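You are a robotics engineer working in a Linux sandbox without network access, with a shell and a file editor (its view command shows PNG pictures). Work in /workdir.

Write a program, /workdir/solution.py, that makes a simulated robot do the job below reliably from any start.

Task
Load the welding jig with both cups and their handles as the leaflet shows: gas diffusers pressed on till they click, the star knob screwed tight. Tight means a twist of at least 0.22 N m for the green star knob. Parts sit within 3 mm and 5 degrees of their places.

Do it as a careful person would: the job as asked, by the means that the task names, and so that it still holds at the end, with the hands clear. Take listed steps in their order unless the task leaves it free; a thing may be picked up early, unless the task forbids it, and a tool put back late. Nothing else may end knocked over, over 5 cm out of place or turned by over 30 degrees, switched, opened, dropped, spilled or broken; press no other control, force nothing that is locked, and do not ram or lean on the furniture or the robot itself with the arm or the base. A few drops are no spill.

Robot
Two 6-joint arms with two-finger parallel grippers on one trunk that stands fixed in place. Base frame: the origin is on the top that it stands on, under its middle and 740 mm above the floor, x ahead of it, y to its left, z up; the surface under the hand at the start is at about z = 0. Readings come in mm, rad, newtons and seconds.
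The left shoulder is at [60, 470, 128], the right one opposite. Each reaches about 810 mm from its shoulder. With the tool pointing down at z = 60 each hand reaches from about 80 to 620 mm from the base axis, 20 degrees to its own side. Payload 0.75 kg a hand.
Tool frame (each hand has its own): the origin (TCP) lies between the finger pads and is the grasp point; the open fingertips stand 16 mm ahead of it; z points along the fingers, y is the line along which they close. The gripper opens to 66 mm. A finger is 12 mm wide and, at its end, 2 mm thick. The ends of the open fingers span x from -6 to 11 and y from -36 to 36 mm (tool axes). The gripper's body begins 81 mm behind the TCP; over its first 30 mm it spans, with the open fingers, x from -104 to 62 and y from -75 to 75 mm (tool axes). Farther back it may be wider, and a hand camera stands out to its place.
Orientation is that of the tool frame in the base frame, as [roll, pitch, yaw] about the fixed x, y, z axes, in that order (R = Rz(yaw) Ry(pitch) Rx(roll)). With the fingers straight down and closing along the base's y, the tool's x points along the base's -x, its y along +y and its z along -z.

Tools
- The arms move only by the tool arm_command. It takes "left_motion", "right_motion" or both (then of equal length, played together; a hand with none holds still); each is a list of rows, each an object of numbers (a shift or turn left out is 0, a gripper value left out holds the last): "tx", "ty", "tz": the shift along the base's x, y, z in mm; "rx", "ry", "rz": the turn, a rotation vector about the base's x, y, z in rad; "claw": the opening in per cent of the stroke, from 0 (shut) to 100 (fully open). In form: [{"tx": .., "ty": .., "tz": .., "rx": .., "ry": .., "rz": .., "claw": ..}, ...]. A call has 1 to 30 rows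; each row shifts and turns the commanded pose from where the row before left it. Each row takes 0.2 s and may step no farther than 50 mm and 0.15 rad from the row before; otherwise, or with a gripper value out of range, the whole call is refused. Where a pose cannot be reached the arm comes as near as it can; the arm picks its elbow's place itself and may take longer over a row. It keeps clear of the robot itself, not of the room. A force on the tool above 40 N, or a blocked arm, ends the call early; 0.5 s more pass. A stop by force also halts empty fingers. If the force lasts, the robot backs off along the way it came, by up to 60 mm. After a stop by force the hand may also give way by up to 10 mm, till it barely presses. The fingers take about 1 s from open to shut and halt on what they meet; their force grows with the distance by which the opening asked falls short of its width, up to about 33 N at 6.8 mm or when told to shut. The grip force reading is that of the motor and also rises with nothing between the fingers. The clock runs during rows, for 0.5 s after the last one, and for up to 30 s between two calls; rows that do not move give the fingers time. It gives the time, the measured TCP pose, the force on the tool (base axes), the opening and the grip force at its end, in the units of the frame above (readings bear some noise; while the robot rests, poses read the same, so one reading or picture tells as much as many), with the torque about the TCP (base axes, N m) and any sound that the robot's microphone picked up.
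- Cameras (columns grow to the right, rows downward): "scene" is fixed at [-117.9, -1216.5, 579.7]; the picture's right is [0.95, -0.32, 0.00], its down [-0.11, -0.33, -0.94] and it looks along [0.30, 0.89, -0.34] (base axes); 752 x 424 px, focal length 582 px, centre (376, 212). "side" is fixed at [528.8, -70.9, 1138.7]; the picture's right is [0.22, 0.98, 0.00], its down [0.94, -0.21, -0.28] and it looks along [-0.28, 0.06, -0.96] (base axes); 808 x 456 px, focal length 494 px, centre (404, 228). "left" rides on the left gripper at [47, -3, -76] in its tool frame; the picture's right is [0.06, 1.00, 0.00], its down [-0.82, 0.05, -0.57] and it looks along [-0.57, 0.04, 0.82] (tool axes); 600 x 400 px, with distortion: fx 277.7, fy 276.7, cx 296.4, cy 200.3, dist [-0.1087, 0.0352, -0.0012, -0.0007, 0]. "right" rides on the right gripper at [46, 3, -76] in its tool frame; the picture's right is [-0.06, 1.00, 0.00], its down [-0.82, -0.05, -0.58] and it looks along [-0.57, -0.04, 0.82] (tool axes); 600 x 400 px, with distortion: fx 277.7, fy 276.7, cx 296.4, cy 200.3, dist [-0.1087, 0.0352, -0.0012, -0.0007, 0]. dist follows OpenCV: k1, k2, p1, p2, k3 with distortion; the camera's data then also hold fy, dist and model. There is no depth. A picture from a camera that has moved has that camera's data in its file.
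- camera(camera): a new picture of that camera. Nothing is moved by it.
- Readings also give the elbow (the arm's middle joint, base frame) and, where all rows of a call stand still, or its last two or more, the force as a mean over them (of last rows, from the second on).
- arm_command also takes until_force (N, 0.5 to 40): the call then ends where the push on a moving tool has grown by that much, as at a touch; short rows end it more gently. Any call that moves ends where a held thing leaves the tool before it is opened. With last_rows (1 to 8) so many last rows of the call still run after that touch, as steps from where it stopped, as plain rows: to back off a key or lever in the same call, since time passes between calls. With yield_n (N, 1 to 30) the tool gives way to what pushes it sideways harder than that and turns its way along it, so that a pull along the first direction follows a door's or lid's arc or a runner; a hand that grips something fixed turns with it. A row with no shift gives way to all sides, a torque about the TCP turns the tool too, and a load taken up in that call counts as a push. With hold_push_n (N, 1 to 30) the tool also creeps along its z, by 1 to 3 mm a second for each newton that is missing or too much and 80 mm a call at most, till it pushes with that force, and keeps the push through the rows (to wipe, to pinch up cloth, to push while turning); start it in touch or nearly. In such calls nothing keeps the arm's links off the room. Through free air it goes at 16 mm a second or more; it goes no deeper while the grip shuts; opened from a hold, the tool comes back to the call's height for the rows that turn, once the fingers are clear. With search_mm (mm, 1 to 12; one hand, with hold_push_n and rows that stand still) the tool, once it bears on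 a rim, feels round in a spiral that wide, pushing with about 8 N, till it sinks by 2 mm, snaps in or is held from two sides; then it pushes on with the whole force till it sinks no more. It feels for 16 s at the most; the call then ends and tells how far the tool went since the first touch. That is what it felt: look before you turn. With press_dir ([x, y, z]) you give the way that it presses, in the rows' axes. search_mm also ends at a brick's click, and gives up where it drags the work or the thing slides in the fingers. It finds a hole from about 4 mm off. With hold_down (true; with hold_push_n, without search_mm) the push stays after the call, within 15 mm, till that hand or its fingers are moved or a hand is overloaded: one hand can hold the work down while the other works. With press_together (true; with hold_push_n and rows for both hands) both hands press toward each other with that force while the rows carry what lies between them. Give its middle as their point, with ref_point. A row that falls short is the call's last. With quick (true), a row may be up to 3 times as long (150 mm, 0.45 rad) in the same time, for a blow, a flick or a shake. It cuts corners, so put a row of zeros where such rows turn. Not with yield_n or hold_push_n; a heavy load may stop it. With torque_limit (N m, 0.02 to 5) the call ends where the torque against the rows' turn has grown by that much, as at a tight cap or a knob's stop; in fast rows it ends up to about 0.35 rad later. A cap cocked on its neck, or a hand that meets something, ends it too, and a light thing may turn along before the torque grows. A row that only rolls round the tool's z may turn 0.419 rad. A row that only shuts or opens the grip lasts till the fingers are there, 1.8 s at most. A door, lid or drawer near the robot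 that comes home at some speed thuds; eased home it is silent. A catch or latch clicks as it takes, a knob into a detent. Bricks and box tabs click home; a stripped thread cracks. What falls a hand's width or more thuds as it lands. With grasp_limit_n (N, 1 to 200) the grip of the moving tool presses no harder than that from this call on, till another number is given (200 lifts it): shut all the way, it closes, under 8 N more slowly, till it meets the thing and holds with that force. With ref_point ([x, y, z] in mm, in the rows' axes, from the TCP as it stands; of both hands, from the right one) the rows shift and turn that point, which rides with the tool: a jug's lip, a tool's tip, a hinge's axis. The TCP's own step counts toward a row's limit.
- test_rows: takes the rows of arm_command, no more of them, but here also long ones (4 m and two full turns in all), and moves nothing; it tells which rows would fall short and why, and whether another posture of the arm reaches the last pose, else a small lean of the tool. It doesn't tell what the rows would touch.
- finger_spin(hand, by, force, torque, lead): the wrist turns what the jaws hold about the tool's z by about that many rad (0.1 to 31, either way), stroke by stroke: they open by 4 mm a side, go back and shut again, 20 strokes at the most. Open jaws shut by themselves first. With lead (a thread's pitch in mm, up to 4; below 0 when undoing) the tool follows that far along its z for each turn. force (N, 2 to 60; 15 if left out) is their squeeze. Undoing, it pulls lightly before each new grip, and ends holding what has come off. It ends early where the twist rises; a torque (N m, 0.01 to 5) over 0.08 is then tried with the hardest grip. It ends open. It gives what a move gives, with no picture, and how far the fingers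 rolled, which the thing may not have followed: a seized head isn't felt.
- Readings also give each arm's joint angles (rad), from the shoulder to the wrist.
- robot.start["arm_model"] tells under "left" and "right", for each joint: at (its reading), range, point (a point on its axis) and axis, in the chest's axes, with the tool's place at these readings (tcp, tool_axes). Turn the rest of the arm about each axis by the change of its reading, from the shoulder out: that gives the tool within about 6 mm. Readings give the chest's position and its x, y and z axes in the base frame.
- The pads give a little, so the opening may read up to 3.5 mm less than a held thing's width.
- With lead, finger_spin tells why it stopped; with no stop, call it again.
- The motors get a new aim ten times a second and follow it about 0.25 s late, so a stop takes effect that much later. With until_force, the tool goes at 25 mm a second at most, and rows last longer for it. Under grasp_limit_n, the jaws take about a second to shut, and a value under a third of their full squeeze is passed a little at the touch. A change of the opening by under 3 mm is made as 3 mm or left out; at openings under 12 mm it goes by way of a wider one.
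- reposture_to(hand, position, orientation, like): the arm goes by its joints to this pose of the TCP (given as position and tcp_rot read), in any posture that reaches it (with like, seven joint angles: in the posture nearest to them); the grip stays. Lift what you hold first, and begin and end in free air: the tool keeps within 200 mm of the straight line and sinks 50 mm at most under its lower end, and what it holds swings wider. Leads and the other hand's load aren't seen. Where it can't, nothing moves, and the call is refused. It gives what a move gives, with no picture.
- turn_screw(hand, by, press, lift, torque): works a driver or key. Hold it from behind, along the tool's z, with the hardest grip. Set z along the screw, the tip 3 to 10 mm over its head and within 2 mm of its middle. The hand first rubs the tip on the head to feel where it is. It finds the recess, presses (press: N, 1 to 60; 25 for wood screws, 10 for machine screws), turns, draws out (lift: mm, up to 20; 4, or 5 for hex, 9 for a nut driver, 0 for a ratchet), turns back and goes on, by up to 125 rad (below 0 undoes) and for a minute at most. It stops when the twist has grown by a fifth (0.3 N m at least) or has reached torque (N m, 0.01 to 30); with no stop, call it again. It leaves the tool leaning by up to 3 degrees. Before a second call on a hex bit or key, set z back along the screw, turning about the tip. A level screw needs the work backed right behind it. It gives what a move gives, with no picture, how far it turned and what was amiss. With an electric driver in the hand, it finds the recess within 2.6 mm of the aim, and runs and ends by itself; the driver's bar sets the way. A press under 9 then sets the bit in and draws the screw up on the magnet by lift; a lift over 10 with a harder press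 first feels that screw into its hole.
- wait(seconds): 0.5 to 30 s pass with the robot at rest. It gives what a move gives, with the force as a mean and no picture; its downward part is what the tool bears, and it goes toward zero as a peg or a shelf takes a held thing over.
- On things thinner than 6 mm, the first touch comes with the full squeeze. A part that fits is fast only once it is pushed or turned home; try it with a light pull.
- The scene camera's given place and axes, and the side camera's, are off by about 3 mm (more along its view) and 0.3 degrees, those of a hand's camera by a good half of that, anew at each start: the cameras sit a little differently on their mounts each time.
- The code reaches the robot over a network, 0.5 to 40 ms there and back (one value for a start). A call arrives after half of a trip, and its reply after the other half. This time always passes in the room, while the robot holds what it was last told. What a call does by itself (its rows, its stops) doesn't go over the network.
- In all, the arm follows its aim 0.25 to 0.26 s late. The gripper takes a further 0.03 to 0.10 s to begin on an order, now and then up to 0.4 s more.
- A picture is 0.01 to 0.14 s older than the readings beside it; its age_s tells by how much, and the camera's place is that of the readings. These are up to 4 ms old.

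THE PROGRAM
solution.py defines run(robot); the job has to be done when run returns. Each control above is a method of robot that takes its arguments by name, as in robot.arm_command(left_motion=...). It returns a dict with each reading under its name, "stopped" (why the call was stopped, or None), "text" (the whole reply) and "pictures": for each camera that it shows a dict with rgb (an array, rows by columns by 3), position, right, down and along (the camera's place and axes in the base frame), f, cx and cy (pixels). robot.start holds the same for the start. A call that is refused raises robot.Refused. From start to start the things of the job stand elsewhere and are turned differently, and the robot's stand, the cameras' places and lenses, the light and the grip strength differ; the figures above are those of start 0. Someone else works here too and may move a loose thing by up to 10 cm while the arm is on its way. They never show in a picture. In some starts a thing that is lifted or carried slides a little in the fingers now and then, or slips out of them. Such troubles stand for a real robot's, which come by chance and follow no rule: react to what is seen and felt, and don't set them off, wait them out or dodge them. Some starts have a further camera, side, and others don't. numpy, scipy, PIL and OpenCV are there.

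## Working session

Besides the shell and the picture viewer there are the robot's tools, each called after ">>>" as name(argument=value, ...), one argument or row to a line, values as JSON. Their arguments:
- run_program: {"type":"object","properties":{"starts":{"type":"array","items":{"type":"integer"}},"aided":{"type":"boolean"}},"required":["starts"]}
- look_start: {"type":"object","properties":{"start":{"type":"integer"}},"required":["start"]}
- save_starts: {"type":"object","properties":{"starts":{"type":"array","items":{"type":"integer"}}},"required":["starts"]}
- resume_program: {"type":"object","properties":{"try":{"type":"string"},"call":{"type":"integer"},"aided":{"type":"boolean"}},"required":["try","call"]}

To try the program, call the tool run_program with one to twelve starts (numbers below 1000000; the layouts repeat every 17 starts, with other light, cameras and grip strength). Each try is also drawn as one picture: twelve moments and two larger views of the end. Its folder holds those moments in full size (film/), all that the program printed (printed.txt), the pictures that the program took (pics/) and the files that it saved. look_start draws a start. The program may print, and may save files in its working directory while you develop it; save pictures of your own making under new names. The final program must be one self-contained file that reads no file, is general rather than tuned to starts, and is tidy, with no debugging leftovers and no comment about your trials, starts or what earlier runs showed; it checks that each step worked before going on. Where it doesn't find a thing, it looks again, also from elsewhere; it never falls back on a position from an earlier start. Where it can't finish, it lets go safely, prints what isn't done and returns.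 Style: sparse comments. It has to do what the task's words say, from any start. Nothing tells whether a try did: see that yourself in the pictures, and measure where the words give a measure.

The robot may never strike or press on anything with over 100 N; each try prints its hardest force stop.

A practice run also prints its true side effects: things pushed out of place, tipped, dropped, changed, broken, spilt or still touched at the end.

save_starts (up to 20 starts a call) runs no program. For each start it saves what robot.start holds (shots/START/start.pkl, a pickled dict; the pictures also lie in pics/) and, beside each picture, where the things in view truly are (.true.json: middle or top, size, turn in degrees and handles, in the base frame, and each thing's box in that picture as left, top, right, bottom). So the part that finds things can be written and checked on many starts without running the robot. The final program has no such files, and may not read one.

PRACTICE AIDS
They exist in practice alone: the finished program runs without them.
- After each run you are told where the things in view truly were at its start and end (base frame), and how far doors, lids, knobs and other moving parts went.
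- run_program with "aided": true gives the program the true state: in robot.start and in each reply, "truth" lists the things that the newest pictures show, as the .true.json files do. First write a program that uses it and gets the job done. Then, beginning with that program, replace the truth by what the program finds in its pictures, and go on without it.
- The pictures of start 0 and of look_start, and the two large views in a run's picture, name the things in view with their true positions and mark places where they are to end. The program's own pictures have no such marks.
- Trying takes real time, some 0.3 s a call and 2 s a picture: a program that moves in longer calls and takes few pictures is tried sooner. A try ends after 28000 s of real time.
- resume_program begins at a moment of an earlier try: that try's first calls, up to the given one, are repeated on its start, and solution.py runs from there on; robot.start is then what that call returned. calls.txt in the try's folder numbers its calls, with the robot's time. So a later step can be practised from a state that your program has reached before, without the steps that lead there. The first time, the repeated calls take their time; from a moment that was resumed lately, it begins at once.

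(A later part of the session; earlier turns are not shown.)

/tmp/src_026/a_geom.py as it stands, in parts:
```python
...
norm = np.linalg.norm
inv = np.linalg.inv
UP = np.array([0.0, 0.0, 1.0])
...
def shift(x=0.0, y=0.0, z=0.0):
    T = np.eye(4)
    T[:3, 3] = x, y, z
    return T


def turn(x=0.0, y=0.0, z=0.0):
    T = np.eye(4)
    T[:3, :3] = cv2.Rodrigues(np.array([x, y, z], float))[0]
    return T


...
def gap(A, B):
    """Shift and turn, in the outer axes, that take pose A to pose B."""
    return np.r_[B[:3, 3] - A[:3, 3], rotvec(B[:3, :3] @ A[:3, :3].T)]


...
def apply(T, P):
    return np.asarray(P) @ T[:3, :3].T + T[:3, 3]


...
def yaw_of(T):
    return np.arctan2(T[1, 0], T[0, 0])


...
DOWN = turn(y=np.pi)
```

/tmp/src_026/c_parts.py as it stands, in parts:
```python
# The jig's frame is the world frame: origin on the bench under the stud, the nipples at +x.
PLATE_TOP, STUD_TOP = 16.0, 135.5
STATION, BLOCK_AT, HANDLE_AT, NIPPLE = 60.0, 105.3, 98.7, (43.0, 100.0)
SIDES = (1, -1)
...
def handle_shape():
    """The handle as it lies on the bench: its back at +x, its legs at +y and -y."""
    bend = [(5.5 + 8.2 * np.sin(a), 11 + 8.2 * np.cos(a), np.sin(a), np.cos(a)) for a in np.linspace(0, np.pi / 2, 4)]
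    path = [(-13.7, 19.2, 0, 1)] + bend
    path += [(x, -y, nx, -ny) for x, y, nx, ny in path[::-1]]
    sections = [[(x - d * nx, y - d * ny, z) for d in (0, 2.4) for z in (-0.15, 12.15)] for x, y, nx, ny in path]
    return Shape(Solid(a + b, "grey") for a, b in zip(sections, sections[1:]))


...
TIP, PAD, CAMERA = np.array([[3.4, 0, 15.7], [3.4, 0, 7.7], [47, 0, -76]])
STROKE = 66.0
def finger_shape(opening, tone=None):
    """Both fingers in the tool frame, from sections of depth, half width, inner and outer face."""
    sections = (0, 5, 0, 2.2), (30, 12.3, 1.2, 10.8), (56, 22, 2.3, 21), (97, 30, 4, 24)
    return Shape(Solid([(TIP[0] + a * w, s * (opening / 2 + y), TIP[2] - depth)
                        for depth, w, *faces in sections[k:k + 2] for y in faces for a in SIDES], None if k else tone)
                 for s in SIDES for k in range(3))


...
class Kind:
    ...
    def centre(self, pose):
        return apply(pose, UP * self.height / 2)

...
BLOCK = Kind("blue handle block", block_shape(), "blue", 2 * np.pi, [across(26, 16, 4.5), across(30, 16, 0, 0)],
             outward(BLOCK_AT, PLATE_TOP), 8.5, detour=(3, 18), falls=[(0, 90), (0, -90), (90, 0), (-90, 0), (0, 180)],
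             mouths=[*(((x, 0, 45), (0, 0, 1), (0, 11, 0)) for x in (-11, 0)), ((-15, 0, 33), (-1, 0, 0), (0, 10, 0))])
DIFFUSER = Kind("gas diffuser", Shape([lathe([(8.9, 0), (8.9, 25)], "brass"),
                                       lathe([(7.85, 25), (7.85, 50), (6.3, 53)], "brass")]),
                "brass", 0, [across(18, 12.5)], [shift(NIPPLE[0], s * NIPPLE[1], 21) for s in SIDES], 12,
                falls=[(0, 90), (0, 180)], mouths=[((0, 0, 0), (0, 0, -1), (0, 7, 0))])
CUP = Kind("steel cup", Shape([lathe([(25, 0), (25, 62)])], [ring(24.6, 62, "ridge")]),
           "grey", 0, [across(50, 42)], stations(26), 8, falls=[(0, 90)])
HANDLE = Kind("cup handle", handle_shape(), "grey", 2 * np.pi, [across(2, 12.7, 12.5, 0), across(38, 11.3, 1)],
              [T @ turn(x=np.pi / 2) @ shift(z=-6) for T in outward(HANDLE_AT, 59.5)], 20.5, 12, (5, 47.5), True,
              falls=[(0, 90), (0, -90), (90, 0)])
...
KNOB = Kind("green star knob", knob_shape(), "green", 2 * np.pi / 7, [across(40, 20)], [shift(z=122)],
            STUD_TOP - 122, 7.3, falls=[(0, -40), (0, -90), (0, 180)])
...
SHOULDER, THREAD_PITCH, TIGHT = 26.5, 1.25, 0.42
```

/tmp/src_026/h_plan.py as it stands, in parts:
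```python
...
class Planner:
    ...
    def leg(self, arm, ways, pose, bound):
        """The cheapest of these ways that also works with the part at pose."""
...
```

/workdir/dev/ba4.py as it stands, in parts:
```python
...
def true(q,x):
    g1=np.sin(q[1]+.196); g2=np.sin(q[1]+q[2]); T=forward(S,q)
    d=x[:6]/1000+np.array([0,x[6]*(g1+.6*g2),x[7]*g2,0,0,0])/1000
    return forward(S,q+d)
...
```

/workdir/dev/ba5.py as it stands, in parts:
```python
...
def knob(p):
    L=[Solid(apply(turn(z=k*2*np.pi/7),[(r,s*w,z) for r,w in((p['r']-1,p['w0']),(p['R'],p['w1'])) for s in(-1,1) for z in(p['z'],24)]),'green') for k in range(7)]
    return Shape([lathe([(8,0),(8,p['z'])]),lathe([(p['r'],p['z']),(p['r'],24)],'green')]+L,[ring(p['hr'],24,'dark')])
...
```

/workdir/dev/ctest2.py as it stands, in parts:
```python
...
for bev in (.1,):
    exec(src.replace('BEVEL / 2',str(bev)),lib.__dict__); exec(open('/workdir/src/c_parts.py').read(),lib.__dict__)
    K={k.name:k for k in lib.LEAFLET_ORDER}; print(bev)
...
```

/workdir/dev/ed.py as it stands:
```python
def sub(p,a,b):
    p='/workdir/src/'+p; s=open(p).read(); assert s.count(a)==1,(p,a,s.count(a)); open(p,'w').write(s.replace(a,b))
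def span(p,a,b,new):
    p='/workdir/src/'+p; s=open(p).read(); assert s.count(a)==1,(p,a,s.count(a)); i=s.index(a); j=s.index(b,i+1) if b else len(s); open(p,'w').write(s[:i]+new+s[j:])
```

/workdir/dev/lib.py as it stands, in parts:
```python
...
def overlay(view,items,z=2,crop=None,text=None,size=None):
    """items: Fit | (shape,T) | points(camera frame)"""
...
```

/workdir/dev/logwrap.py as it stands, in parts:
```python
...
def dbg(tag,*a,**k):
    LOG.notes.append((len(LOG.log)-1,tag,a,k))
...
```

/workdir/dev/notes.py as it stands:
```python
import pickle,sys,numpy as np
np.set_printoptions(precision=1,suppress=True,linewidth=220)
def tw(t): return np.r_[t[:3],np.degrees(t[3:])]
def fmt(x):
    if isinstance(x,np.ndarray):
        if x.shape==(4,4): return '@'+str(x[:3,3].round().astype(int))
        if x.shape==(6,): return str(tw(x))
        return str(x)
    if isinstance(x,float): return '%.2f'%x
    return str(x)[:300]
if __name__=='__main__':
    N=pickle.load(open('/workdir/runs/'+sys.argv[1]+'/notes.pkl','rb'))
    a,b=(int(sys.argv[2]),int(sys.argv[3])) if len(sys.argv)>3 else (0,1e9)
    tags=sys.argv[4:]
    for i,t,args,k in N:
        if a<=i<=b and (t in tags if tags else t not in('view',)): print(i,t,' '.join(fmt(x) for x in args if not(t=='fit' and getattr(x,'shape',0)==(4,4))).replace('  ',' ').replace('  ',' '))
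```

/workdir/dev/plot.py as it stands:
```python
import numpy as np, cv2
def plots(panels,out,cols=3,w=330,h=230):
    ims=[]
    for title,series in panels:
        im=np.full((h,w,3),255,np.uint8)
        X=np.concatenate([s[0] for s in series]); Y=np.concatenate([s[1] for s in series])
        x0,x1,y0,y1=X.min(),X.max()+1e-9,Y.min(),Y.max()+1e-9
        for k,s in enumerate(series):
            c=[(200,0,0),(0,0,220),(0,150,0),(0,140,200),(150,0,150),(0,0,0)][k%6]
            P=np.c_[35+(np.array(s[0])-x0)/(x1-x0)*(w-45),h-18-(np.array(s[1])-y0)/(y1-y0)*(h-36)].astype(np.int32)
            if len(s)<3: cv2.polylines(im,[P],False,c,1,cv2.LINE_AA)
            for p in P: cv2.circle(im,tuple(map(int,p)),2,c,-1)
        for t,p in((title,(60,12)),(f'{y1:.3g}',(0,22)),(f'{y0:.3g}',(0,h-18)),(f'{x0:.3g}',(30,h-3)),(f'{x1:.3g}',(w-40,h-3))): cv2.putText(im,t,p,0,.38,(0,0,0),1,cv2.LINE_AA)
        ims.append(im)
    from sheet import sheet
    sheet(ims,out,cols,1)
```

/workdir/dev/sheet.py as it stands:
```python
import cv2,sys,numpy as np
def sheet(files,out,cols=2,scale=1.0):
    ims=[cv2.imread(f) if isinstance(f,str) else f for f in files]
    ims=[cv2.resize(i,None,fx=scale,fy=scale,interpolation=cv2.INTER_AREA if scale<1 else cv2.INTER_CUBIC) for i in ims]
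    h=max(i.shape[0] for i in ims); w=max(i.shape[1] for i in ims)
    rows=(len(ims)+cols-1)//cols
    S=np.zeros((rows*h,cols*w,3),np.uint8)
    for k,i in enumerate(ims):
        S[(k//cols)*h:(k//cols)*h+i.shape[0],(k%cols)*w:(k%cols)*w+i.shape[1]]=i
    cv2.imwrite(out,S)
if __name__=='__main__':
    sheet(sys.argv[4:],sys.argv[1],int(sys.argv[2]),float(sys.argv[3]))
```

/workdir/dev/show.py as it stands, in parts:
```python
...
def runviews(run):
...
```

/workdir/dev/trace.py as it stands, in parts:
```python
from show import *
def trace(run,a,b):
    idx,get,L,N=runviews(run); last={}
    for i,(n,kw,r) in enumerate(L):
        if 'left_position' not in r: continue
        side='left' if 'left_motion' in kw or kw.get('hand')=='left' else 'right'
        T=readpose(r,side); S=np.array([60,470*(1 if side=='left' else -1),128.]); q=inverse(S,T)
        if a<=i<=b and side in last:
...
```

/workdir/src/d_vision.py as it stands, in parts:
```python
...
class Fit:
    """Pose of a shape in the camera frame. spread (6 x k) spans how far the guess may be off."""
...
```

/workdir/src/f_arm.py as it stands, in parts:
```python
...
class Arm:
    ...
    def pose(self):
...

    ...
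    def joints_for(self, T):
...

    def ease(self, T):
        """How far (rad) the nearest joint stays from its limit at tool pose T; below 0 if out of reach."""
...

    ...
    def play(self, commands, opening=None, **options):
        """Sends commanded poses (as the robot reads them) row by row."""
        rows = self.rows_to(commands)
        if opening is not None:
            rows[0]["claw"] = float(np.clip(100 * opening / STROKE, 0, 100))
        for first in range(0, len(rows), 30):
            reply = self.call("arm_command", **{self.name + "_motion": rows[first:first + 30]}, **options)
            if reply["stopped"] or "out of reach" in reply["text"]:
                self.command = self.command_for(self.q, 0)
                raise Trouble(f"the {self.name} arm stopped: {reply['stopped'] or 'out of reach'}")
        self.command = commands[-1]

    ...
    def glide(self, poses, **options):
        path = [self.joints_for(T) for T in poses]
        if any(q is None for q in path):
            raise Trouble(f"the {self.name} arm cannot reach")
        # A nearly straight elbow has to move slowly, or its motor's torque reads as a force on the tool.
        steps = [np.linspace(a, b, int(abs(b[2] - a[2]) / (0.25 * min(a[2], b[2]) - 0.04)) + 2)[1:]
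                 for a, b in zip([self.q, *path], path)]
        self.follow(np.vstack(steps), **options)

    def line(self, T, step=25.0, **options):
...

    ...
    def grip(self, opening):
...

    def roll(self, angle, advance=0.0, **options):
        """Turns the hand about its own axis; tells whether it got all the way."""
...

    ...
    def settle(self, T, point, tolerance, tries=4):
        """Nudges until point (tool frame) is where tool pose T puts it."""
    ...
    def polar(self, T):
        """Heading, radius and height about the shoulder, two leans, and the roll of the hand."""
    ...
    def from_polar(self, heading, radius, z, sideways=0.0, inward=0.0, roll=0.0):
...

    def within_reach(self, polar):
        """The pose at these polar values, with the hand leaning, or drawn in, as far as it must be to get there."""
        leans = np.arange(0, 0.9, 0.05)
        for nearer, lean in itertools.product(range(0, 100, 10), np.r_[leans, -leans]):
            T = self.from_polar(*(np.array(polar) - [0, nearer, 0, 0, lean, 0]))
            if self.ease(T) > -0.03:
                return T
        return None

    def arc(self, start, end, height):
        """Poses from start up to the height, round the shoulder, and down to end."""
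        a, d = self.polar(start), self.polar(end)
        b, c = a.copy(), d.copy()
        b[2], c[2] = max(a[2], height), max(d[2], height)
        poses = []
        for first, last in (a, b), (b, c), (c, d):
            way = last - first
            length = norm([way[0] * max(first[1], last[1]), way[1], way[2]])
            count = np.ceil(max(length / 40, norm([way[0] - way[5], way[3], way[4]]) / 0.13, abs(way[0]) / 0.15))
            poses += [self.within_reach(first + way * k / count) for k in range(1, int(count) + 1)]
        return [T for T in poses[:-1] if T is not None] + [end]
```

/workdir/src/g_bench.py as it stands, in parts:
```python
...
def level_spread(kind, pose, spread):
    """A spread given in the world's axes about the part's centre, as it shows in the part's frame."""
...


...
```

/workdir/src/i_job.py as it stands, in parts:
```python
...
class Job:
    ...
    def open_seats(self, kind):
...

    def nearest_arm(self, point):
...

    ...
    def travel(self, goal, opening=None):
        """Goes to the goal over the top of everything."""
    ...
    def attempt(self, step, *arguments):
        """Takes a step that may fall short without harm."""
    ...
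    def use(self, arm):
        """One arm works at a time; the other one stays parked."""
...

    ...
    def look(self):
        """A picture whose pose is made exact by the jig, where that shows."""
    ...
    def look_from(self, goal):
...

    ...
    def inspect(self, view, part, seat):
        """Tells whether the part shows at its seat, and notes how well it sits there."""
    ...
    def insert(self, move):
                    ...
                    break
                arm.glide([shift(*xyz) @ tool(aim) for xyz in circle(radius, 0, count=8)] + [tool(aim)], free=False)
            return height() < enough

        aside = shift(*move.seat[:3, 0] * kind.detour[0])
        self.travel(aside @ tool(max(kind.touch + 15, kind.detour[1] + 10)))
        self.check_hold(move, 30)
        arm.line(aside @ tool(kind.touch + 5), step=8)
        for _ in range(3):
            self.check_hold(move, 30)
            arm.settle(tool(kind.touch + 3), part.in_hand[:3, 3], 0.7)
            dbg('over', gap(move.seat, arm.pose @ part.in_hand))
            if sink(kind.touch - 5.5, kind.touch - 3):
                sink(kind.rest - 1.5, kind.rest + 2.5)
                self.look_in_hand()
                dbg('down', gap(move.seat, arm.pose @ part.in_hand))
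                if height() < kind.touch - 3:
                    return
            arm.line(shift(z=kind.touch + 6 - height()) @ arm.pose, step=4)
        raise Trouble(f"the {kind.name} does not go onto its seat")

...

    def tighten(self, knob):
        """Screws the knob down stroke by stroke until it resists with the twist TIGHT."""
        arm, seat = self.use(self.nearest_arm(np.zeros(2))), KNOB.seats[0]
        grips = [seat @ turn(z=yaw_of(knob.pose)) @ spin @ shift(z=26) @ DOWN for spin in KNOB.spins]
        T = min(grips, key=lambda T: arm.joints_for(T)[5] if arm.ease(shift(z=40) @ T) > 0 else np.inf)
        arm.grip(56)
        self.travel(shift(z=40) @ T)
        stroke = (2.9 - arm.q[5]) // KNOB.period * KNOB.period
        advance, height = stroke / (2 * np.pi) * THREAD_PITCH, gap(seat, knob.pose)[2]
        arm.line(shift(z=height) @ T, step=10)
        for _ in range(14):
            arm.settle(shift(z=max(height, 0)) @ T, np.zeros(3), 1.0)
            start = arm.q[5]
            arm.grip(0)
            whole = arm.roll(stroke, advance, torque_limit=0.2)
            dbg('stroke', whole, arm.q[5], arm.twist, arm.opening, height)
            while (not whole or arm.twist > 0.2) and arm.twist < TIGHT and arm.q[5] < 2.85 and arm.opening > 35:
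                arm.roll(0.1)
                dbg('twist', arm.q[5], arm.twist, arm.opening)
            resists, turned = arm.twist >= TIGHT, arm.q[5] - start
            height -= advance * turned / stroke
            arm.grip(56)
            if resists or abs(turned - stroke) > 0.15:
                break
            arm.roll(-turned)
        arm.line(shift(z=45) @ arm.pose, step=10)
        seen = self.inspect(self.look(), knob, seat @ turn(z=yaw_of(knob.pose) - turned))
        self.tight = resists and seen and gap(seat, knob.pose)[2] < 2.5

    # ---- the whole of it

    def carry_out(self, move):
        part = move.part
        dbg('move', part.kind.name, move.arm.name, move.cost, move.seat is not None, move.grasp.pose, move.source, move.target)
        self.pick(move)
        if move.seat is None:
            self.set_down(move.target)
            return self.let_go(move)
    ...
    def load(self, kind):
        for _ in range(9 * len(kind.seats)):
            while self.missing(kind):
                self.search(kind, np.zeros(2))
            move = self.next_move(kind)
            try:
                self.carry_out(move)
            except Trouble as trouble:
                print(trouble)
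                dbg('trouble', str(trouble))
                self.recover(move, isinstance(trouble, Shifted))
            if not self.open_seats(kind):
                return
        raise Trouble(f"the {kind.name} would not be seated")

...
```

```bash
cd /workdir/dev; export OMP_NUM_THREADS=1; python3 notes.py 027_start41 440 500 | grep -v ' jig ' | cut -c1-170 | tail -32; cat > stops.py <<'E'
import pickle,sys,glob,numpy as np
np.set_printoptions(precision=2,suppress=True,linewidth=200)
for r in sorted(x for a in sys.argv[1:] for x in glob.glob('/workdir/runs/'+a+'*')):
    L=pickle.load(open(r+'/log.pkl','rb')); N=pickle.load(open(r+'/notes.pkl','rb')); last=None
    for i,(n,kw,d) in enumerate(L):
        if n=='arm_command' and (d.get('stopped') and 'torque' not in d['stopped'] or 'out of reach' in d.get('text','')):
            s='left' if 'left_motion' in kw else 'right'; mv=[a[0] for j,t,a,_ in N if t=='move' and j<i][-1:]
            print(r[-11:],i,mv,s,d['stack'][3:-3],(d['stopped'] or [l for l in d['text'].split('\n') if 'out of reach' in l][0])[:170].replace('the readings are from after the stop); the commanded pose is now the measured one',''))
            print('    from',last[s+'_position'],last[s+'_joint angles'],'to',d[s+'_position'],d[s+'_joint angles'],d[s+'_ft_force'],d.get('heard',''))
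            if 'force' in str(d['stopped']): print('    ',np.array([[x.get(k,0) for k in('tx','ty','tz')] for x in kw[s+'_motion']]).round().astype(int).tolist()[:10])
        if 'left_position' in d: last=d
E
python3 stops.py 027
```

```text
444 move cup handle right 1.98 True @[12 3 21] @[-190 139 0] @[ 6 -99 72]
447 fit cup handle 0.90 466.26 [ 1.3 0. -2.4 0. -0. -0.5] 45.70
447 fit cup handle 0.88 468.29 [-1. 2.1 -2. -0. -0. -0.5] 44.36
447 hover cup handle 0.90 0.43650568 0.00 [ 1.3 0. -2.4 0. -0. -0.5]
449 fit cup handle 0.90 516.48 [-0.6 -0.1 -0.1 -0. -0.1 -0. ] 52.28
449 fit cup handle 0.90 516.03 [ 0.5 -0.3 -0.1 -0. -0. -0. ] 52.29
449 hover cup handle 0.90 0.35715967 0.00 [-0.6 -0. -0.1 -0. -0. -0. ]
450 nudge [-0.6 -0.5 -2.3 -0.2 0.1 -0.1]
451 nudge [-0.7 0.7 1.1 0.2 0. 0.2]
452 grip cup handle 1.00 [-1. 1. 1.3 0.2 0.2 0.2]
454 fit cup handle 0.75 376.22 [ 0.5 -0.5 -0.1 -0.5 -0.4 -0.3] 22.50
454 inhand cup handle 0.75 [ 0.6 -0.1 -0.3 0.2 0.7 0.2] 0.90
457 fit cup handle 0.98 378.98 [ 0.1 0.1 0.1 0.2 -0.2 0. ] 38.65
457 inhand cup handle 0.98 [ 0.1 -0.1 -0. 0.1 0.2 0.1] 0.90
459 fit cup handle 0.96 378.87 [ 0.1 0. -0.1 0.1 -0. 0. ] 32.93
459 inhand cup handle 0.96 [ 0. -0. 0.1 0.1 0. 0.1] 0.90
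459 nudge [-0.5 3.6 -2.7 -0.2 -0.2 0.4]
460 nudge [ 0.6 0.9 0. 0.1 -0.1 0.1]
461 nudge [-0.9 0.2 -0.7 -0.1 0. -0.1]
462 nudge [-1.1 0.7 -1.1 -0.1 -0.1 0.4]
463 over [-0.6 0.9 22.2 -0.2 0.1 0.2]
464 sink 15.00 [-0. -0.4 15. 0.2 0. -0.1]
465 sink 10.50 [-0.1 -0.4 10.7 0.1 0.1 -0.2]
466 fit cup handle 0.94 379.14 [0. 0. 0. 0.1 0. 0.1] 29.05
466 inhand cup handle 0.94 [ 0. -0. -0. 0.2 -0. 0. ] 0.90
466 down [-0.2 -0.3 10.6 0.3 0.2 -0.1]
470 fit cup handle 0.79 236.59 [-0.4 0.1 -0.1 0. -0.5 -0.1] 17.26
470 share cup handle 0.79 0.99 236.59
470 check cup handle 0.79 [-0.4 0.1 -0.1 0. -0.5 -0.1]
027_start42 300 ['steel cup'] right ['carry_out', 'insert', 'travel', 'glide'] stopped in row 4 (right hand): the held thing left the tool; the commanded pose is now the measured one
    from [171.5, -53.5, 76.2] [1.335, 0.333, 0.0, 1.637, -0.061, 1.173, 0.073] to [198.1, -41.6, 137.8] [1.285, 0.335, 0.0, 1.419, -0.061, 1.386, -0.133] [-0.8, -0.9, 0.4] 
027_start42 578 ['green star knob'] left ['tighten'] left hand out of reach, approached as far as the arm can: row 1 (row 1: the arm can't take that pose from this posture; short by 0.0 mm and 0.052 rad)
    from [311.0, 51.4, 145.0] [1.038, 0.478, 0.0, 1.168, -0.017, 1.506, 0.883] to [310.8, 52.0, 145.5] [1.038, 0.478, 0.0, 1.166, -0.019, 1.511, 0.881] [-1.8, 4.2, -0.6] 
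027_start43 403 ['grey clamp bar'] right ['carry_out', 'insert', 'travel', 'glide'] stopped in row 5 (right hand): the held thing left the tool; the commanded pose is now the measured one
    from [452.2, -79.8, 40.5] [0.716, 0.738, 0.0, 1.08, 0.197, 1.25, -1.1] to [452.7, -78.4, 165.9] [0.716, 0.691, 0.0, 0.745, 0.192, 1.609, -1.044] [-6.2, -4.8, -2.0] 
027_start43 422 ['grey clamp bar'] right ['carry_out', 'insert', 'travel', 'glide'] stopped in row 4 (right hand): the force on the tool passed its limit at 40 N (
    from [498.0, -78.8, 43.6] [0.658, 0.908, 0.0, 0.754, 0.211, 1.412, 1.944] to [494.3, -81.2, 72.1] [0.658, 0.85, 0.0, 0.771, 0.213, 1.435, 1.957] [5.8, 4.2, -2.4] 
     [[0, -1, 47], [-1, -2, 31], [-1, 0, 41], [-2, -1, 36], [-32, 13, -20], [-32, 7, -1], [-18, 1, 13], [-16, 2, -1], [-31, 3, -1], [-31, 1, -1]]
027_start47 512 ['grey clamp bar'] right ['carry_out', 'insert', 'travel', 'glide'] stopped in row 5 (right hand): the force on the tool passed its limit at 40 N (
    from [492.6, 35.2, 37.2] [0.71, 0.951, 0.0, 0.846, 0.677, 0.942, 2.046] to [488.6, 33.1, 74.7] [0.71, 0.948, 0.0, 0.71, 0.607, 1.108, 2.185] [-8.4, -7.1, -2.9] 
     [[-1, -1, 42], [-2, -1, 39], [0, -3, 38], [-1, -2, 33], [-14, -14, -2], [-14, -14, -2], [-11, -11, 1], [-13, -14, -3], [-25, -27, -3], [-25, -27, -3]]
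027_start51 452 ['grey clamp bar'] right ['carry_out', 'insert', 'travel', 'glide'] stopped in row 8 (right hand): the force on the tool passed its limit at 40 N (
    from [439.8, 20.6, 37.4] [0.946, 0.801, 0.0, 1.009, -0.127, 0.965, 0.19] to [440.7, 20.7, 135.6] [0.948, 0.756, 0.0, 0.764, -0.12, 1.251, 0.169] [2.9, 4.6, -0.5] 
     [[0, -1, 43], [-1, -2, 38], [0, 0, -2], [-2, 0, 19], [-1, -2, 27], [-1, -2, 27], [-9, -2, -8], [-9, -2, -8], [-12, -6, 14], [-10, -4, -1]]
027_start51 468 ['grey clamp bar'] right ['carry_out', 'insert', 'travel', 'glide'] stopped in row 8 (right hand): the force on the tool passed its limit at 40 N (
    from [441.5, 22.2, 37.7] [0.944, 0.812, 0.0, 0.99, -0.122, 0.976, 0.185] to [440.5, 23.4, 140.1] [0.948, 0.771, 0.0, 0.723, -0.112, 1.281, 0.155] [3.4, 5.2, -0.9] 
     [[0, 0, 44], [-1, -2, 38], [0, 0, -3], [-2, 0, 19], [-1, -2, 27], [-1, -2, 27], [-10, -2, -8], [-10, -2, -8], [-12, -6, 14], [-10, -4, -1]]
```

```bash
cd /workdir/dev; export OMP_NUM_THREADS=1; python3 notes.py 027_start41 340 445 move check share trouble down sink| cut -c1-170; python3 notes.py 027_start42 540 600 stroke twist trouble check; python3 - <<'E'
import pickle
L=pickle.load(open('/workdir/runs/027_start42/log.pkl','rb'))
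for i in range(570,584):
    n,kw,d=L[i]
    if n=='arm_command': r=kw['left_motion']; print(i,len(r),round(sum(x['rz'] for x in r),2),r[0].get('claw'),d['left_joint angles'],d['left_finger_gap'],d['left_torque'],d['stopped'],[l for l in d['text'].split('\n') if 'allow' in l])
E
```

```text
349 sink 2.50 [ 1. 0.7 2.3 0. -0. -0.2]
350 sink -1.50 [ 0.4 0.2 -0.2 0.1 0.1 0.2]
351 down [ 0.2 0.2 -0.3 -0. 0.1 0.3]
354 share steel cup 0.89 0.87 321.29
354 check steel cup 0.89 [ 0.5 0.1 -1. 0.2 -0.4 0. ]
354 move steel cup left 0.27 True @[-3 0 50] @[ 48 341 0] @[ 0 60 26]
373 sink 2.50 [-0.1 0.8 1.8 -0. -0.1 0.1]
374 sink -1.50 [ 0.4 -0.3 -0.2 -0.2 -0.2 0.2]
375 down [ 0.5 -0.6 -0.3 -0.4 -0. 0.2]
378 share steel cup 0.88 0.79 307.95
378 check steel cup 0.88 [ 0.5 -0. -0.7 0.8 -0.5 0. ]
381 move cup handle right 3.23 True @[12 -3 21] @[ 114 -265 0] @[ 6 99 72]
400 sink 15.00 [ 0.2 -0.7 13.4 0. 0.2 -0.3]
401 sink 10.50 [-0.2 -0.7 10.6 -0.1 -0.1 0.2]
402 down [ 0.2 -0.7 11. -0.1 -0.1 0.2]
406 share cup handle 0.81 0.93 315.93
406 check cup handle 0.81 [-0.7 0.9 1. -5.6 -0.3 0.1]
419 move cup handle left 5.44 False @[ 4 0 19] @[174 206 0] @[-190 139 0]
444 move cup handle right 1.98 True @[12 3 21] @[-190 139 0] @[ 6 -99 72]
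545 stroke True 2.49 0.05 37.70 6.66
550 stroke True 2.49 0.09 37.70 5.59
555 stroke True 2.49 0.04 37.70 4.52
561 stroke True 2.49 0.05 37.70 3.45
565 stroke True 2.50 0.01 37.90 2.39
570 stroke True 2.49 0.04 37.90 1.32
574 stroke False -1.09 -0.29 37.90 0.25
575 twist -1.08 0.35 37.90
576 twist -0.98 0.40 37.90
577 twist -0.88 0.44 37.90
578 trouble the left arm stopped: out of reach
585 stroke False -2.81 -0.35 37.70 7.73
586 twist -2.80 0.41 37.70
587 twist -2.70 0.48 37.70
590 check green star knob 0.95 [-0. -0.3 0. 0.1 -0.1 0.4]
570 14 -5.38 None [1.038, 0.478, 0.0, 1.162, -0.024, 1.508, -2.489] 37.9 [-0.03, 0.26, 0.04] None ["left joints allow a turn about the tool's z of: [0.524, -5.411]"]
571 1 0.0 84.84848484848484 [1.038, 0.478, 0.0, 1.162, -0.024, 1.506, -2.499] 55.7 [0.15, 0.11, 0.01] None ["left joints allow a turn about the tool's z of: [0.524, -5.411]"]
572 14 5.37 None [1.038, 0.476, 0.0, 1.164, -0.017, 1.504, 2.862] 55.7 [0.14, 0.05, -0.01] None ["left joints allow a turn about the tool's z of: [5.934, -0.175]"]
573 1 0.0 0.0 [1.037, 0.476, 0.0, 1.168, -0.017, 1.501, 2.866] 37.9 [0.17, 0.3, 0.03] None ["left joints allow a turn about the tool's z of: [5.934, -0.175]"]
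574 14 -5.38 None [1.038, 0.476, 0.0, 1.168, -0.017, 1.506, 1.091] 37.9 [0.17, 0.11, -0.29] stopped in row 6 (left hand): the torque grew by the amount asked; the commanded pose is now the measured one ["left joints allow a turn about the tool's z of: [4.189, -1.92]"]
575 1 -0.1 None [1.038, 0.478, 0.0, 1.168, -0.017, 1.506, 1.075] 37.9 [-0.43, 0.01, 0.35] None ["left joints allow a turn about the tool's z of: [4.014, -1.92]"]
576 1 -0.1 None [1.038, 0.478, 0.0, 1.168, -0.017, 1.506, 0.979] 37.9 [-0.4, 0.0, 0.4] None ["left joints allow a turn about the tool's z of: [3.84, -2.094]"]
577 1 -0.1 None [1.038, 0.478, 0.0, 1.168, -0.017, 1.506, 0.883] 37.9 [-0.46, 0.0, 0.44] None ["left joints allow a turn about the tool's z of: [3.84, -2.094]"]
578 1 0.0 84.84848484848484 [1.038, 0.478, 0.0, 1.166, -0.019, 1.511, 0.881] 55.7 [-0.01, 0.03, -0.03] None ["left joints allow a turn about the tool's z of: [3.84, -2.094]"]
580 1 0.0 84.84848484848484 [1.038, 0.483, 0.0, 1.166, -0.019, 1.52, 0.881] 55.7 [-0.13, -0.06, 0.01] None ["left joints allow a turn about the tool's z of: [3.84, -2.094]"]
581 22 2.0 None [1.035, 0.478, 0.0, 1.028, -0.016, 1.642, 2.878] 55.7 [-0.11, 0.02, -0.02] None ["left joints allow a turn about the tool's z of: [5.934, -0.175]"]
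582 7 -0.0 None [1.042, 0.475, 0.0, 1.143, -0.023, 1.538, 2.878] 55.7 [-0.16, -0.07, -0.01] None ["left joints allow a turn about the tool's z of: [5.934, -0.175]"]
583 4 0.0 None [1.037, 0.483, 0.0, 1.129, -0.019, 1.545, 2.88] 55.7 [-0.14, -0.1, 0.01] None ["left joints allow a turn about the tool's z of: [5.934, -0.175]"]
```

```bash
cd /workdir/dev; export OMP_NUM_THREADS=1; python3 trace.py 027_start41 399 406 | cut -c1-200; cat > hlook.py <<'E'
from show import *
import lib
lib.dbg=lambda *a,**k:None
run=sys.argv[1]; k=int(sys.argv[2]); a,b=map(int,sys.argv[3:5]); seat=HANDLE.seats[k]
idx,get,L,N=runviews(run); ims=[]
good=[i for i,t,x,_ in N if t=='jig' and x[1]>0.75 and x[2]>150]
for i in good:
    if not a<=i<=b: continue
    v=get(i); sc=[(K.shape,inv(v.pose)@s) for K in (BLOCK,CUP,DIFFUSER) for s in K.seats]
    f=Fit(v,HANDLE.shape,inv(v.pose)@seat,level_spread(HANDLE,seat,[1.5,1.5,3,.04,.04,.04]),sc)
    if f.length<40: continue
    g=gap(seat,v.pose@f.pose); print(i,round(f.support,2),round(f.length),g[:3],np.degrees(g[3:]))
    ims.append(overlay(v,[apply(inv(v.pose)@seat,HANDLE.shape.corners)],crop='auto',size=380,text=str(i)))
sheet(ims[:8],'/workdir/pics/s.png',4)
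E
python3 hlook.py 027_start41 0 403 490; python3 -c "
import json,glob
f=glob.glob('/workdir/shots/0/pics/*scene*.true.json')[0]
print([t for t in json.load(open(f))['things'] if 'handle' in t['name']][:2])"; ls ../runs/027_start41
```

```text
399 arm r 4 cmd [-0.1  0.1 -1.1] moved [ 0.2  0.2 -1.1] dq [-0.   5.  -5.5  0.3  3.8 -1.8] F [-0.4, -6.8, -1.1] gap 0.8 
400 arm r 6 cmd [-0.2  0.2 -9.2] moved [ -0.3  -0.6 -11.2] dq [ -0.3  11.   16.7  -4.1 -17.4  26.4] F [0.2, 2.2, -0.9] gap 0.8 
401 arm r 4 cmd [-0.   0.1 -4.6] moved [-0.6 -0.2 -3. ] dq [  1.9  -0.7  14.4  -9.5 -11.5   5.7] F [0.1, -2.9, -2.1] gap 0.8 
403 arm r 1 cmd [0. 0. 0.] moved [ 0.6 -0.5  0.7] dq [-1.4 -1.2 -0.6  1.7  1.8  0.5] F [-0.6, -3.2, 0.5] gap 15.9 
404 arm r 7 cmd [-12.5  -1.4   0.4] moved [-11.2  -0.6  -1.1] dq [20.5 -6.1 15.3 -0.7 10.6 22.2] F [0.9, 1.6, -1.3] gap 15.9 
405 arm r 8 cmd [-44.8  -1.7  45.3] moved [-45.6  -0.8  48.8] dq [ 85.  -73.4 -32.4  28.4 129.4 -18.2] F [0.5, 1.2, 1.1] gap 15.9 
406 0.6 291 [-0.12  1.35  0.22] [-1.72 -0.37  0.82]
[{'name': 'blue handle block', 'centre': [462.0, 143.0, 23.0], 'size': [30.0, 26.0, 45.0], 'yaw': 159.0, 'tilt': 0, 'foot_top_z': [0.0, 45.0], 'box': [415, 208, 427, 227]}, {'name': 'small cup handle', 'centre': [392.0, 301.0, 6.0], 'size': [27.0, 12.0, 38.0], 'yaw': 47.0, 'tilt': 90, 'foot_top_z': [0.0, 12.0], 'box': [370, 204, 385, 212]}]
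calls.txt
film
film.png
log.pkl
notes.pkl
pics
printed.txt
solution.py
```

View /workdir/pics/s.png

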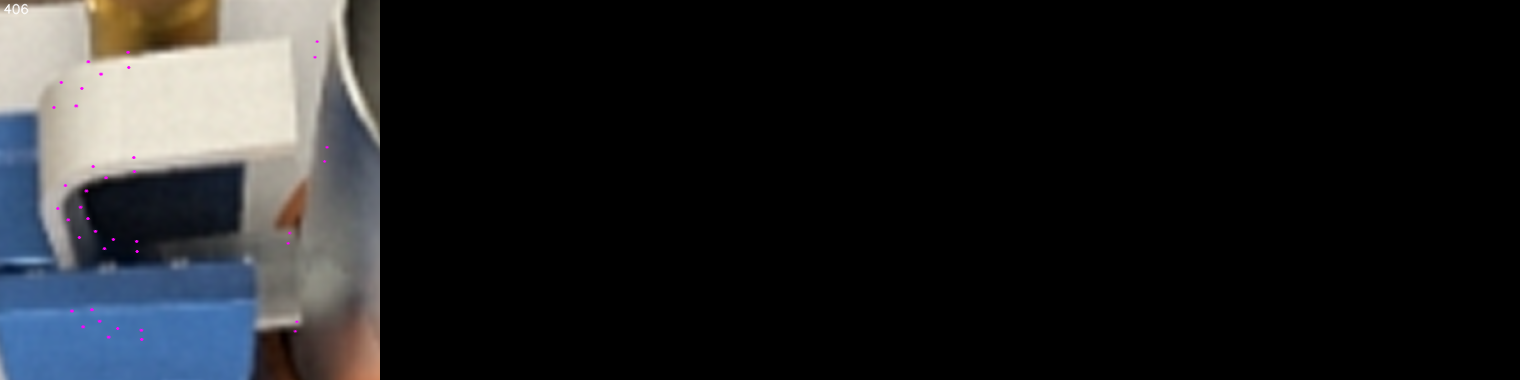

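```bash
cd /workdir; grep -n -E "^ *(50[89]|51[0-3])\b" runs/027_start47/calls.txt | cut -c1-150; cat > solution.py <<'E'
import numpy as np
def run(robot):
    def go(d,n):
        r=robot.arm_command(right_motion=[dict(tx=d[0]/n,ty=d[1]/n,tz=d[2]/n)]*n)
        return r
    r=go([0,0,0],1); home=np.array(r['right_position'])+[0,0,8]
    for name,d in (('up',[0,0,60]),('in',[-40,-45,40]),('upin',[-20,-22,80])):
        for n in (2,4,8,16):
            r=go(d,n); print(name,n,r['right_position'],r['right_joint angles'][3],r['right_ft_force'],(r['stopped'] or '')[:30])
            if name=='up':
                r=go([-40,-45,0],n); print('  then in',n,r['right_position'],r['right_joint angles'][3],r['right_ft_force'],(r['stopped'] or '')[:30])
            r=go(home-r['right_position'],16); r=go(home-r['right_position'],3)
E
```

```text
508:508 666.9 s arm_command
509:509 668.1 s arm_command
510:510 669.8 s arm_command
511:511 669.8 s camera
512:512 671.5 s arm_command
513:513 675.2 s arm_command
```

>>> resume_program(
  try="027_start47",
  call=510,
  aided=true,
)

```text
start 47: the program ran to its end; ended at 737 s after 41 calls; force stops 7, the hardest at 40 N; side effects: cj bridge is still touched; picture: runs/028_start47/film.png
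truly, at the start (base frame, mm): copper nest middle [367.0, 250.0, 9.0], turned -49.0 degrees; blue handle block middle [520.0, 169.0, 23.0], turned 179.0 degrees; small steel cup middle [321.0, 93.0, 31.0], turned -24.0 degrees; small cup handle middle [330.0, 173.0, 6.0], turned 72.0 degrees; red pressure disc middle [202.0, 133.0, 16.0], turned -75.0 degrees; copper nest middle [423.0, -198.0, 9.0], turned -75.0 degrees; blue handle block middle [225.0, -524.0, 23.0], turned 86.0 degrees; small steel cup middle [427.0, -326.0, 31.0], turned 175.0 degrees; small cup handle middle [405.0, -411.0, 6.0], turned -91.0 degrees; red pressure disc middle [390.0, -517.0, 16.0], turned -14.0 degrees; grey clamp bar middle [489.0, 48.0, 6.0], turned -91.0 degrees; brass collar middle [436.0, 36.0, 6.0], turned 40.0 degrees; gas diffuser middle [116.0, 257.0, 27.0], turned 80.0 degrees; gas diffuser middle [209.0, -609.0, 27.0], turned -45.0 degrees; green star knob middle [508.0, -410.0, 12.0], turned 51.0 degrees; leaflet middle [650.0, -245.0, 133.0], turned -90.0 degrees
truly, at the end (base frame, mm): copper nest middle [310.0, -90.0, 25.0], turned 72.0 degrees; blue handle block middle [310.0, -44.0, 39.0], turned 90.0 degrees; small steel cup middle [310.0, -209.0, 57.0], turned 8.0 degrees; small cup handle middle [310.0, -51.0, 60.0], turned 91.0 degrees; red pressure disc middle [311.0, -209.0, 98.0], turned -105.0 degrees; copper nest middle [310.0, -210.0, 25.0], turned -148.0 degrees; blue handle block middle [310.0, -255.0, 39.0], turned -89.0 degrees; small steel cup middle [310.0, -90.0, 57.0], turned 73.0 degrees; small cup handle middle [310.0, -248.0, 60.0], turned -92.0 degrees; red pressure disc middle [310.0, -90.0, 98.0], turned 61.0 degrees; grey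 clamp bar middle [433.0, -20.0, 11.0], turned -104.0 degrees; brass collar middle [416.0, 33.0, 6.0], turned 40.0 degrees; gas diffuser middle [353.0, -50.0, 48.0], turned -130.0 degrees; gas diffuser middle [353.0, -250.0, 48.0], turned -15.0 degrees; green star knob middle [508.0, -410.0, 12.0], turned 51.0 degrees; leaflet middle [650.0, -245.0, 133.0], turned -90.0 degrees
up 2 [492.8, 35.7, 72.5] 0.724 [7.8, 6.4, -10.0] 
  then in 2 [482.9, 23.3, 37.7] 0.843 [-6.5, -5.9, -3.5] stopped in row 2 (right hand):
up 4 [493.8, 36.8, 104.6] 0.394 [-8.5, -8.0, -4.5] 
  then in 4 [479.9, 23.9, 33.2] 0.635 [-9.3, -8.7, -3.1] stopped in row 3 (right hand):
up 8 [489.7, 28.3, 32.8] 0.204 [1.2, 0.2, -7.3] 
  then in 8 [447.8, -15.9, 37.4] 1.082 [10.4, 8.9, -5.5] 
up 16 [489.4, 30.0, 49.0] 0.204 [1.2, 0.7, -6.2] 
  then in 16 [444.6, -16.6, 26.0] 1.082 [22.5, 19.0, -10.1] 
in 2 [469.0, 10.8, 24.4] 0.763 [-8.1, -7.4, 5.4] stopped in row 2 (right hand):
in 4 [444.3, -17.7, 52.6] 1.018 [9.8, 8.9, -5.0] 
in 8 [473.0, 11.5, 25.1] 0.515 [-10.1, -8.9, 1.8] stopped in row 3 (right hand):
in 16 [435.5, -29.6, 49.5] 1.033 [10.9, 9.1, -5.3] 
upin 2 [461.6, -2.3, 26.5] 0.466 [-2.8, -1.5, -1.4] stopped in row 2 (right hand):
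upin 4 [444.2, -17.6, 85.6] 0.6 [6.6, 5.4, -6.0] 
upin 8 [445.0, -17.9, 51.6] 0.363 [-7.2, -6.6, -2.6] stopped in row 5 (right hand):
upin 16 [435.2, -26.9, 28.6] 0.442 [-8.5, -7.6, -3.3] stopped in row 8 (right hand):
```

```bash
cd /workdir/dev; export OMP_NUM_THREADS=1; python3 - <<'E'
from ed import *
sub('f_arm.py','(0.25 * min(a[2], b[2]) - 0.04)','max(0.3 * min(a[2], b[2]) - 0.15, 0.04)')
span('f_arm.py','    def within_reach(','        poses = []','''    def within_reach(self, polar, elbow=0.0):
        """The pose at these polar values, with the hand leaning, or drawn in, as far as it must be to get there."""
        leans = np.arange(0, 0.9, 0.025)
        for nearer, lean, way in itertools.product(range(0, 100, 10), leans, SIDES):
            T = self.from_polar(*(np.array(polar) - [0, nearer, 0, 0, lean * way, 0]))
            if self.ease(T) > -0.03 and self.joints_for(T)[2] > elbow:
                return T
        return None

    def arc(self, start, end, height):
        """Poses from start up to the height, round the shoulder, and down to end."""
        elbow = min([1.0, *(q[2] for q in map(self.joints_for, (start, end)) if q is not None)])
        a, d = self.polar(start), self.polar(end)
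        b, c = a.copy(), d.copy()
        b[2], c[2] = max(a[2], height), max(d[2], height)
''')
sub('f_arm.py','self.within_reach(first + way * k / count)','self.within_reach(first + way * k / count, elbow)')
sub('f_arm.py','''            if reply["stopped"] or "out of reach" in reply["text"]:''','''            if reply["stopped"] or "out of reach" in reply["text"] and len(rows) > 1:''')
span('i_job.py','    def tighten(','    # ---- the whole of it','''    def tamp(self, move):
        """Rights a handle that has jammed in its slot, by a light push of the shut fingertips on its upper leg."""
        arm, T = self.use(move.arm), move.seat @ move.grasp.pose
        corners = apply(T, finger_shape(0).corners)
        lowest = corners[corners[:, 2] < corners[:, 2].min() + 1].mean(0)
        T = shift(*(HANDLE.centre(move.seat) + HANDLE_SPAN / 2 * UP - lowest)) @ T
        self.travel(shift(z=30) @ T, 0)
        arm.line(shift(z=10) @ T, step=8)
        arm.settle(shift(z=8) @ T, TIP, 1.0)
        arm.line(shift(z=-1.5) @ T, step=3, free=False)
        arm.line(shift(z=30) @ T, step=8)
        self.inspect(self.look_from(shift(z=30) @ T @ shift(z=-30), STROKE), move.part, move.seat)

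    def tighten(self, knob):
        """Screws the knob down stroke by stroke until it resists with the twist TIGHT."""
        arm, seat = self.use(self.nearest_arm(np.zeros(2))), KNOB.seats[0]
        grips = [seat @ turn(z=yaw_of(knob.pose)) @ spin @ shift(z=26) @ DOWN for spin in KNOB.spins]
        T = min(grips, key=lambda T: arm.joints_for(T)[5] if arm.ease(shift(z=40) @ T) > 0 else np.inf)
        arm.grip(56)
        self.travel(shift(z=40) @ T)
        stroke, lead = (2.9 - arm.q[5]) // KNOB.period * KNOB.period, THREAD_PITCH / (2 * np.pi)
        arm.line(shift(z=gap(seat, knob.pose)[2]) @ T, step=10)
        for _ in range(14):
            arm.settle(shift(z=max(gap(seat, knob.pose)[2], 0)) @ T, np.zeros(3), 1.0)
            start = arm.q[5]
            arm.grip(0)
            whole = arm.roll(stroke, stroke * lead, torque_limit=0.2)
            dbg('stroke', whole, arm.q[5], arm.twist, arm.opening, gap(seat, knob.pose)[2])
            while (not whole or arm.twist > 0.2) and arm.twist < TIGHT and arm.q[5] < 2.85 and arm.opening > 35:
                arm.roll(0.1)
                dbg('twist', arm.q[5], arm.twist, arm.opening)
            resists, turned = arm.twist >= TIGHT, arm.q[5] - start
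            knob.pose = knob.pose @ shift(z=-turned * lead) @ turn(z=-turned)
            arm.grip(56)
            if resists or abs(turned - stroke) > 0.15:
                break
            arm.roll(-turned)
        arm.line(shift(z=45) @ arm.pose, step=10)
        seen = self.inspect(self.look(), knob, seat @ turn(z=yaw_of(knob.pose)))
        self.tight = resists and seen and gap(seat, knob.pose)[2] < 2.5

''')
sub('i_job.py','''            if not self.open_seats(kind):
                return
''','''            for _ in range(3):
                if self.jammed(move):
                    self.attempt(self.tamp, move)
            if not self.open_seats(kind):
                return
''')
sub('i_job.py','''    def tamp(self, move):''','''    def jammed(self, move):
        part = move.part
        unseated = part.kind is HANDLE and part in self.parts and not part.seated and move.seat is not None
        return unseated and norm(gap(part.pose, move.seat)[:3]) < 7

    def tamp(self, move):''')
sub('c_parts.py','path = [(-13.7, 19.2, 0, 1)] + bend','path = [(-13.7, HANDLE_SPAN / 2, 0, 1)] + bend')
sub('c_parts.py','PLATE_TOP, STUD_TOP = 16.0, 135.5','PLATE_TOP, STUD_TOP, HANDLE_SPAN = 16.0, 135.5, 38.4')
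E
cat > tamptest.py <<'E'

# development only: always tamps once, stops after the handles
_jammed=Job.jammed
def jammed(self,move):
    if move.part.kind is HANDLE and move.seat is not None and not hasattr(move.part,'tamped') and move.part.seated:
        move.part.tamped=True; move.part.seated=False
    return _jammed(self,move)
Job.jammed=jammed
E
./build.sh dev/tamptest.py
```

```text
(no output)
```

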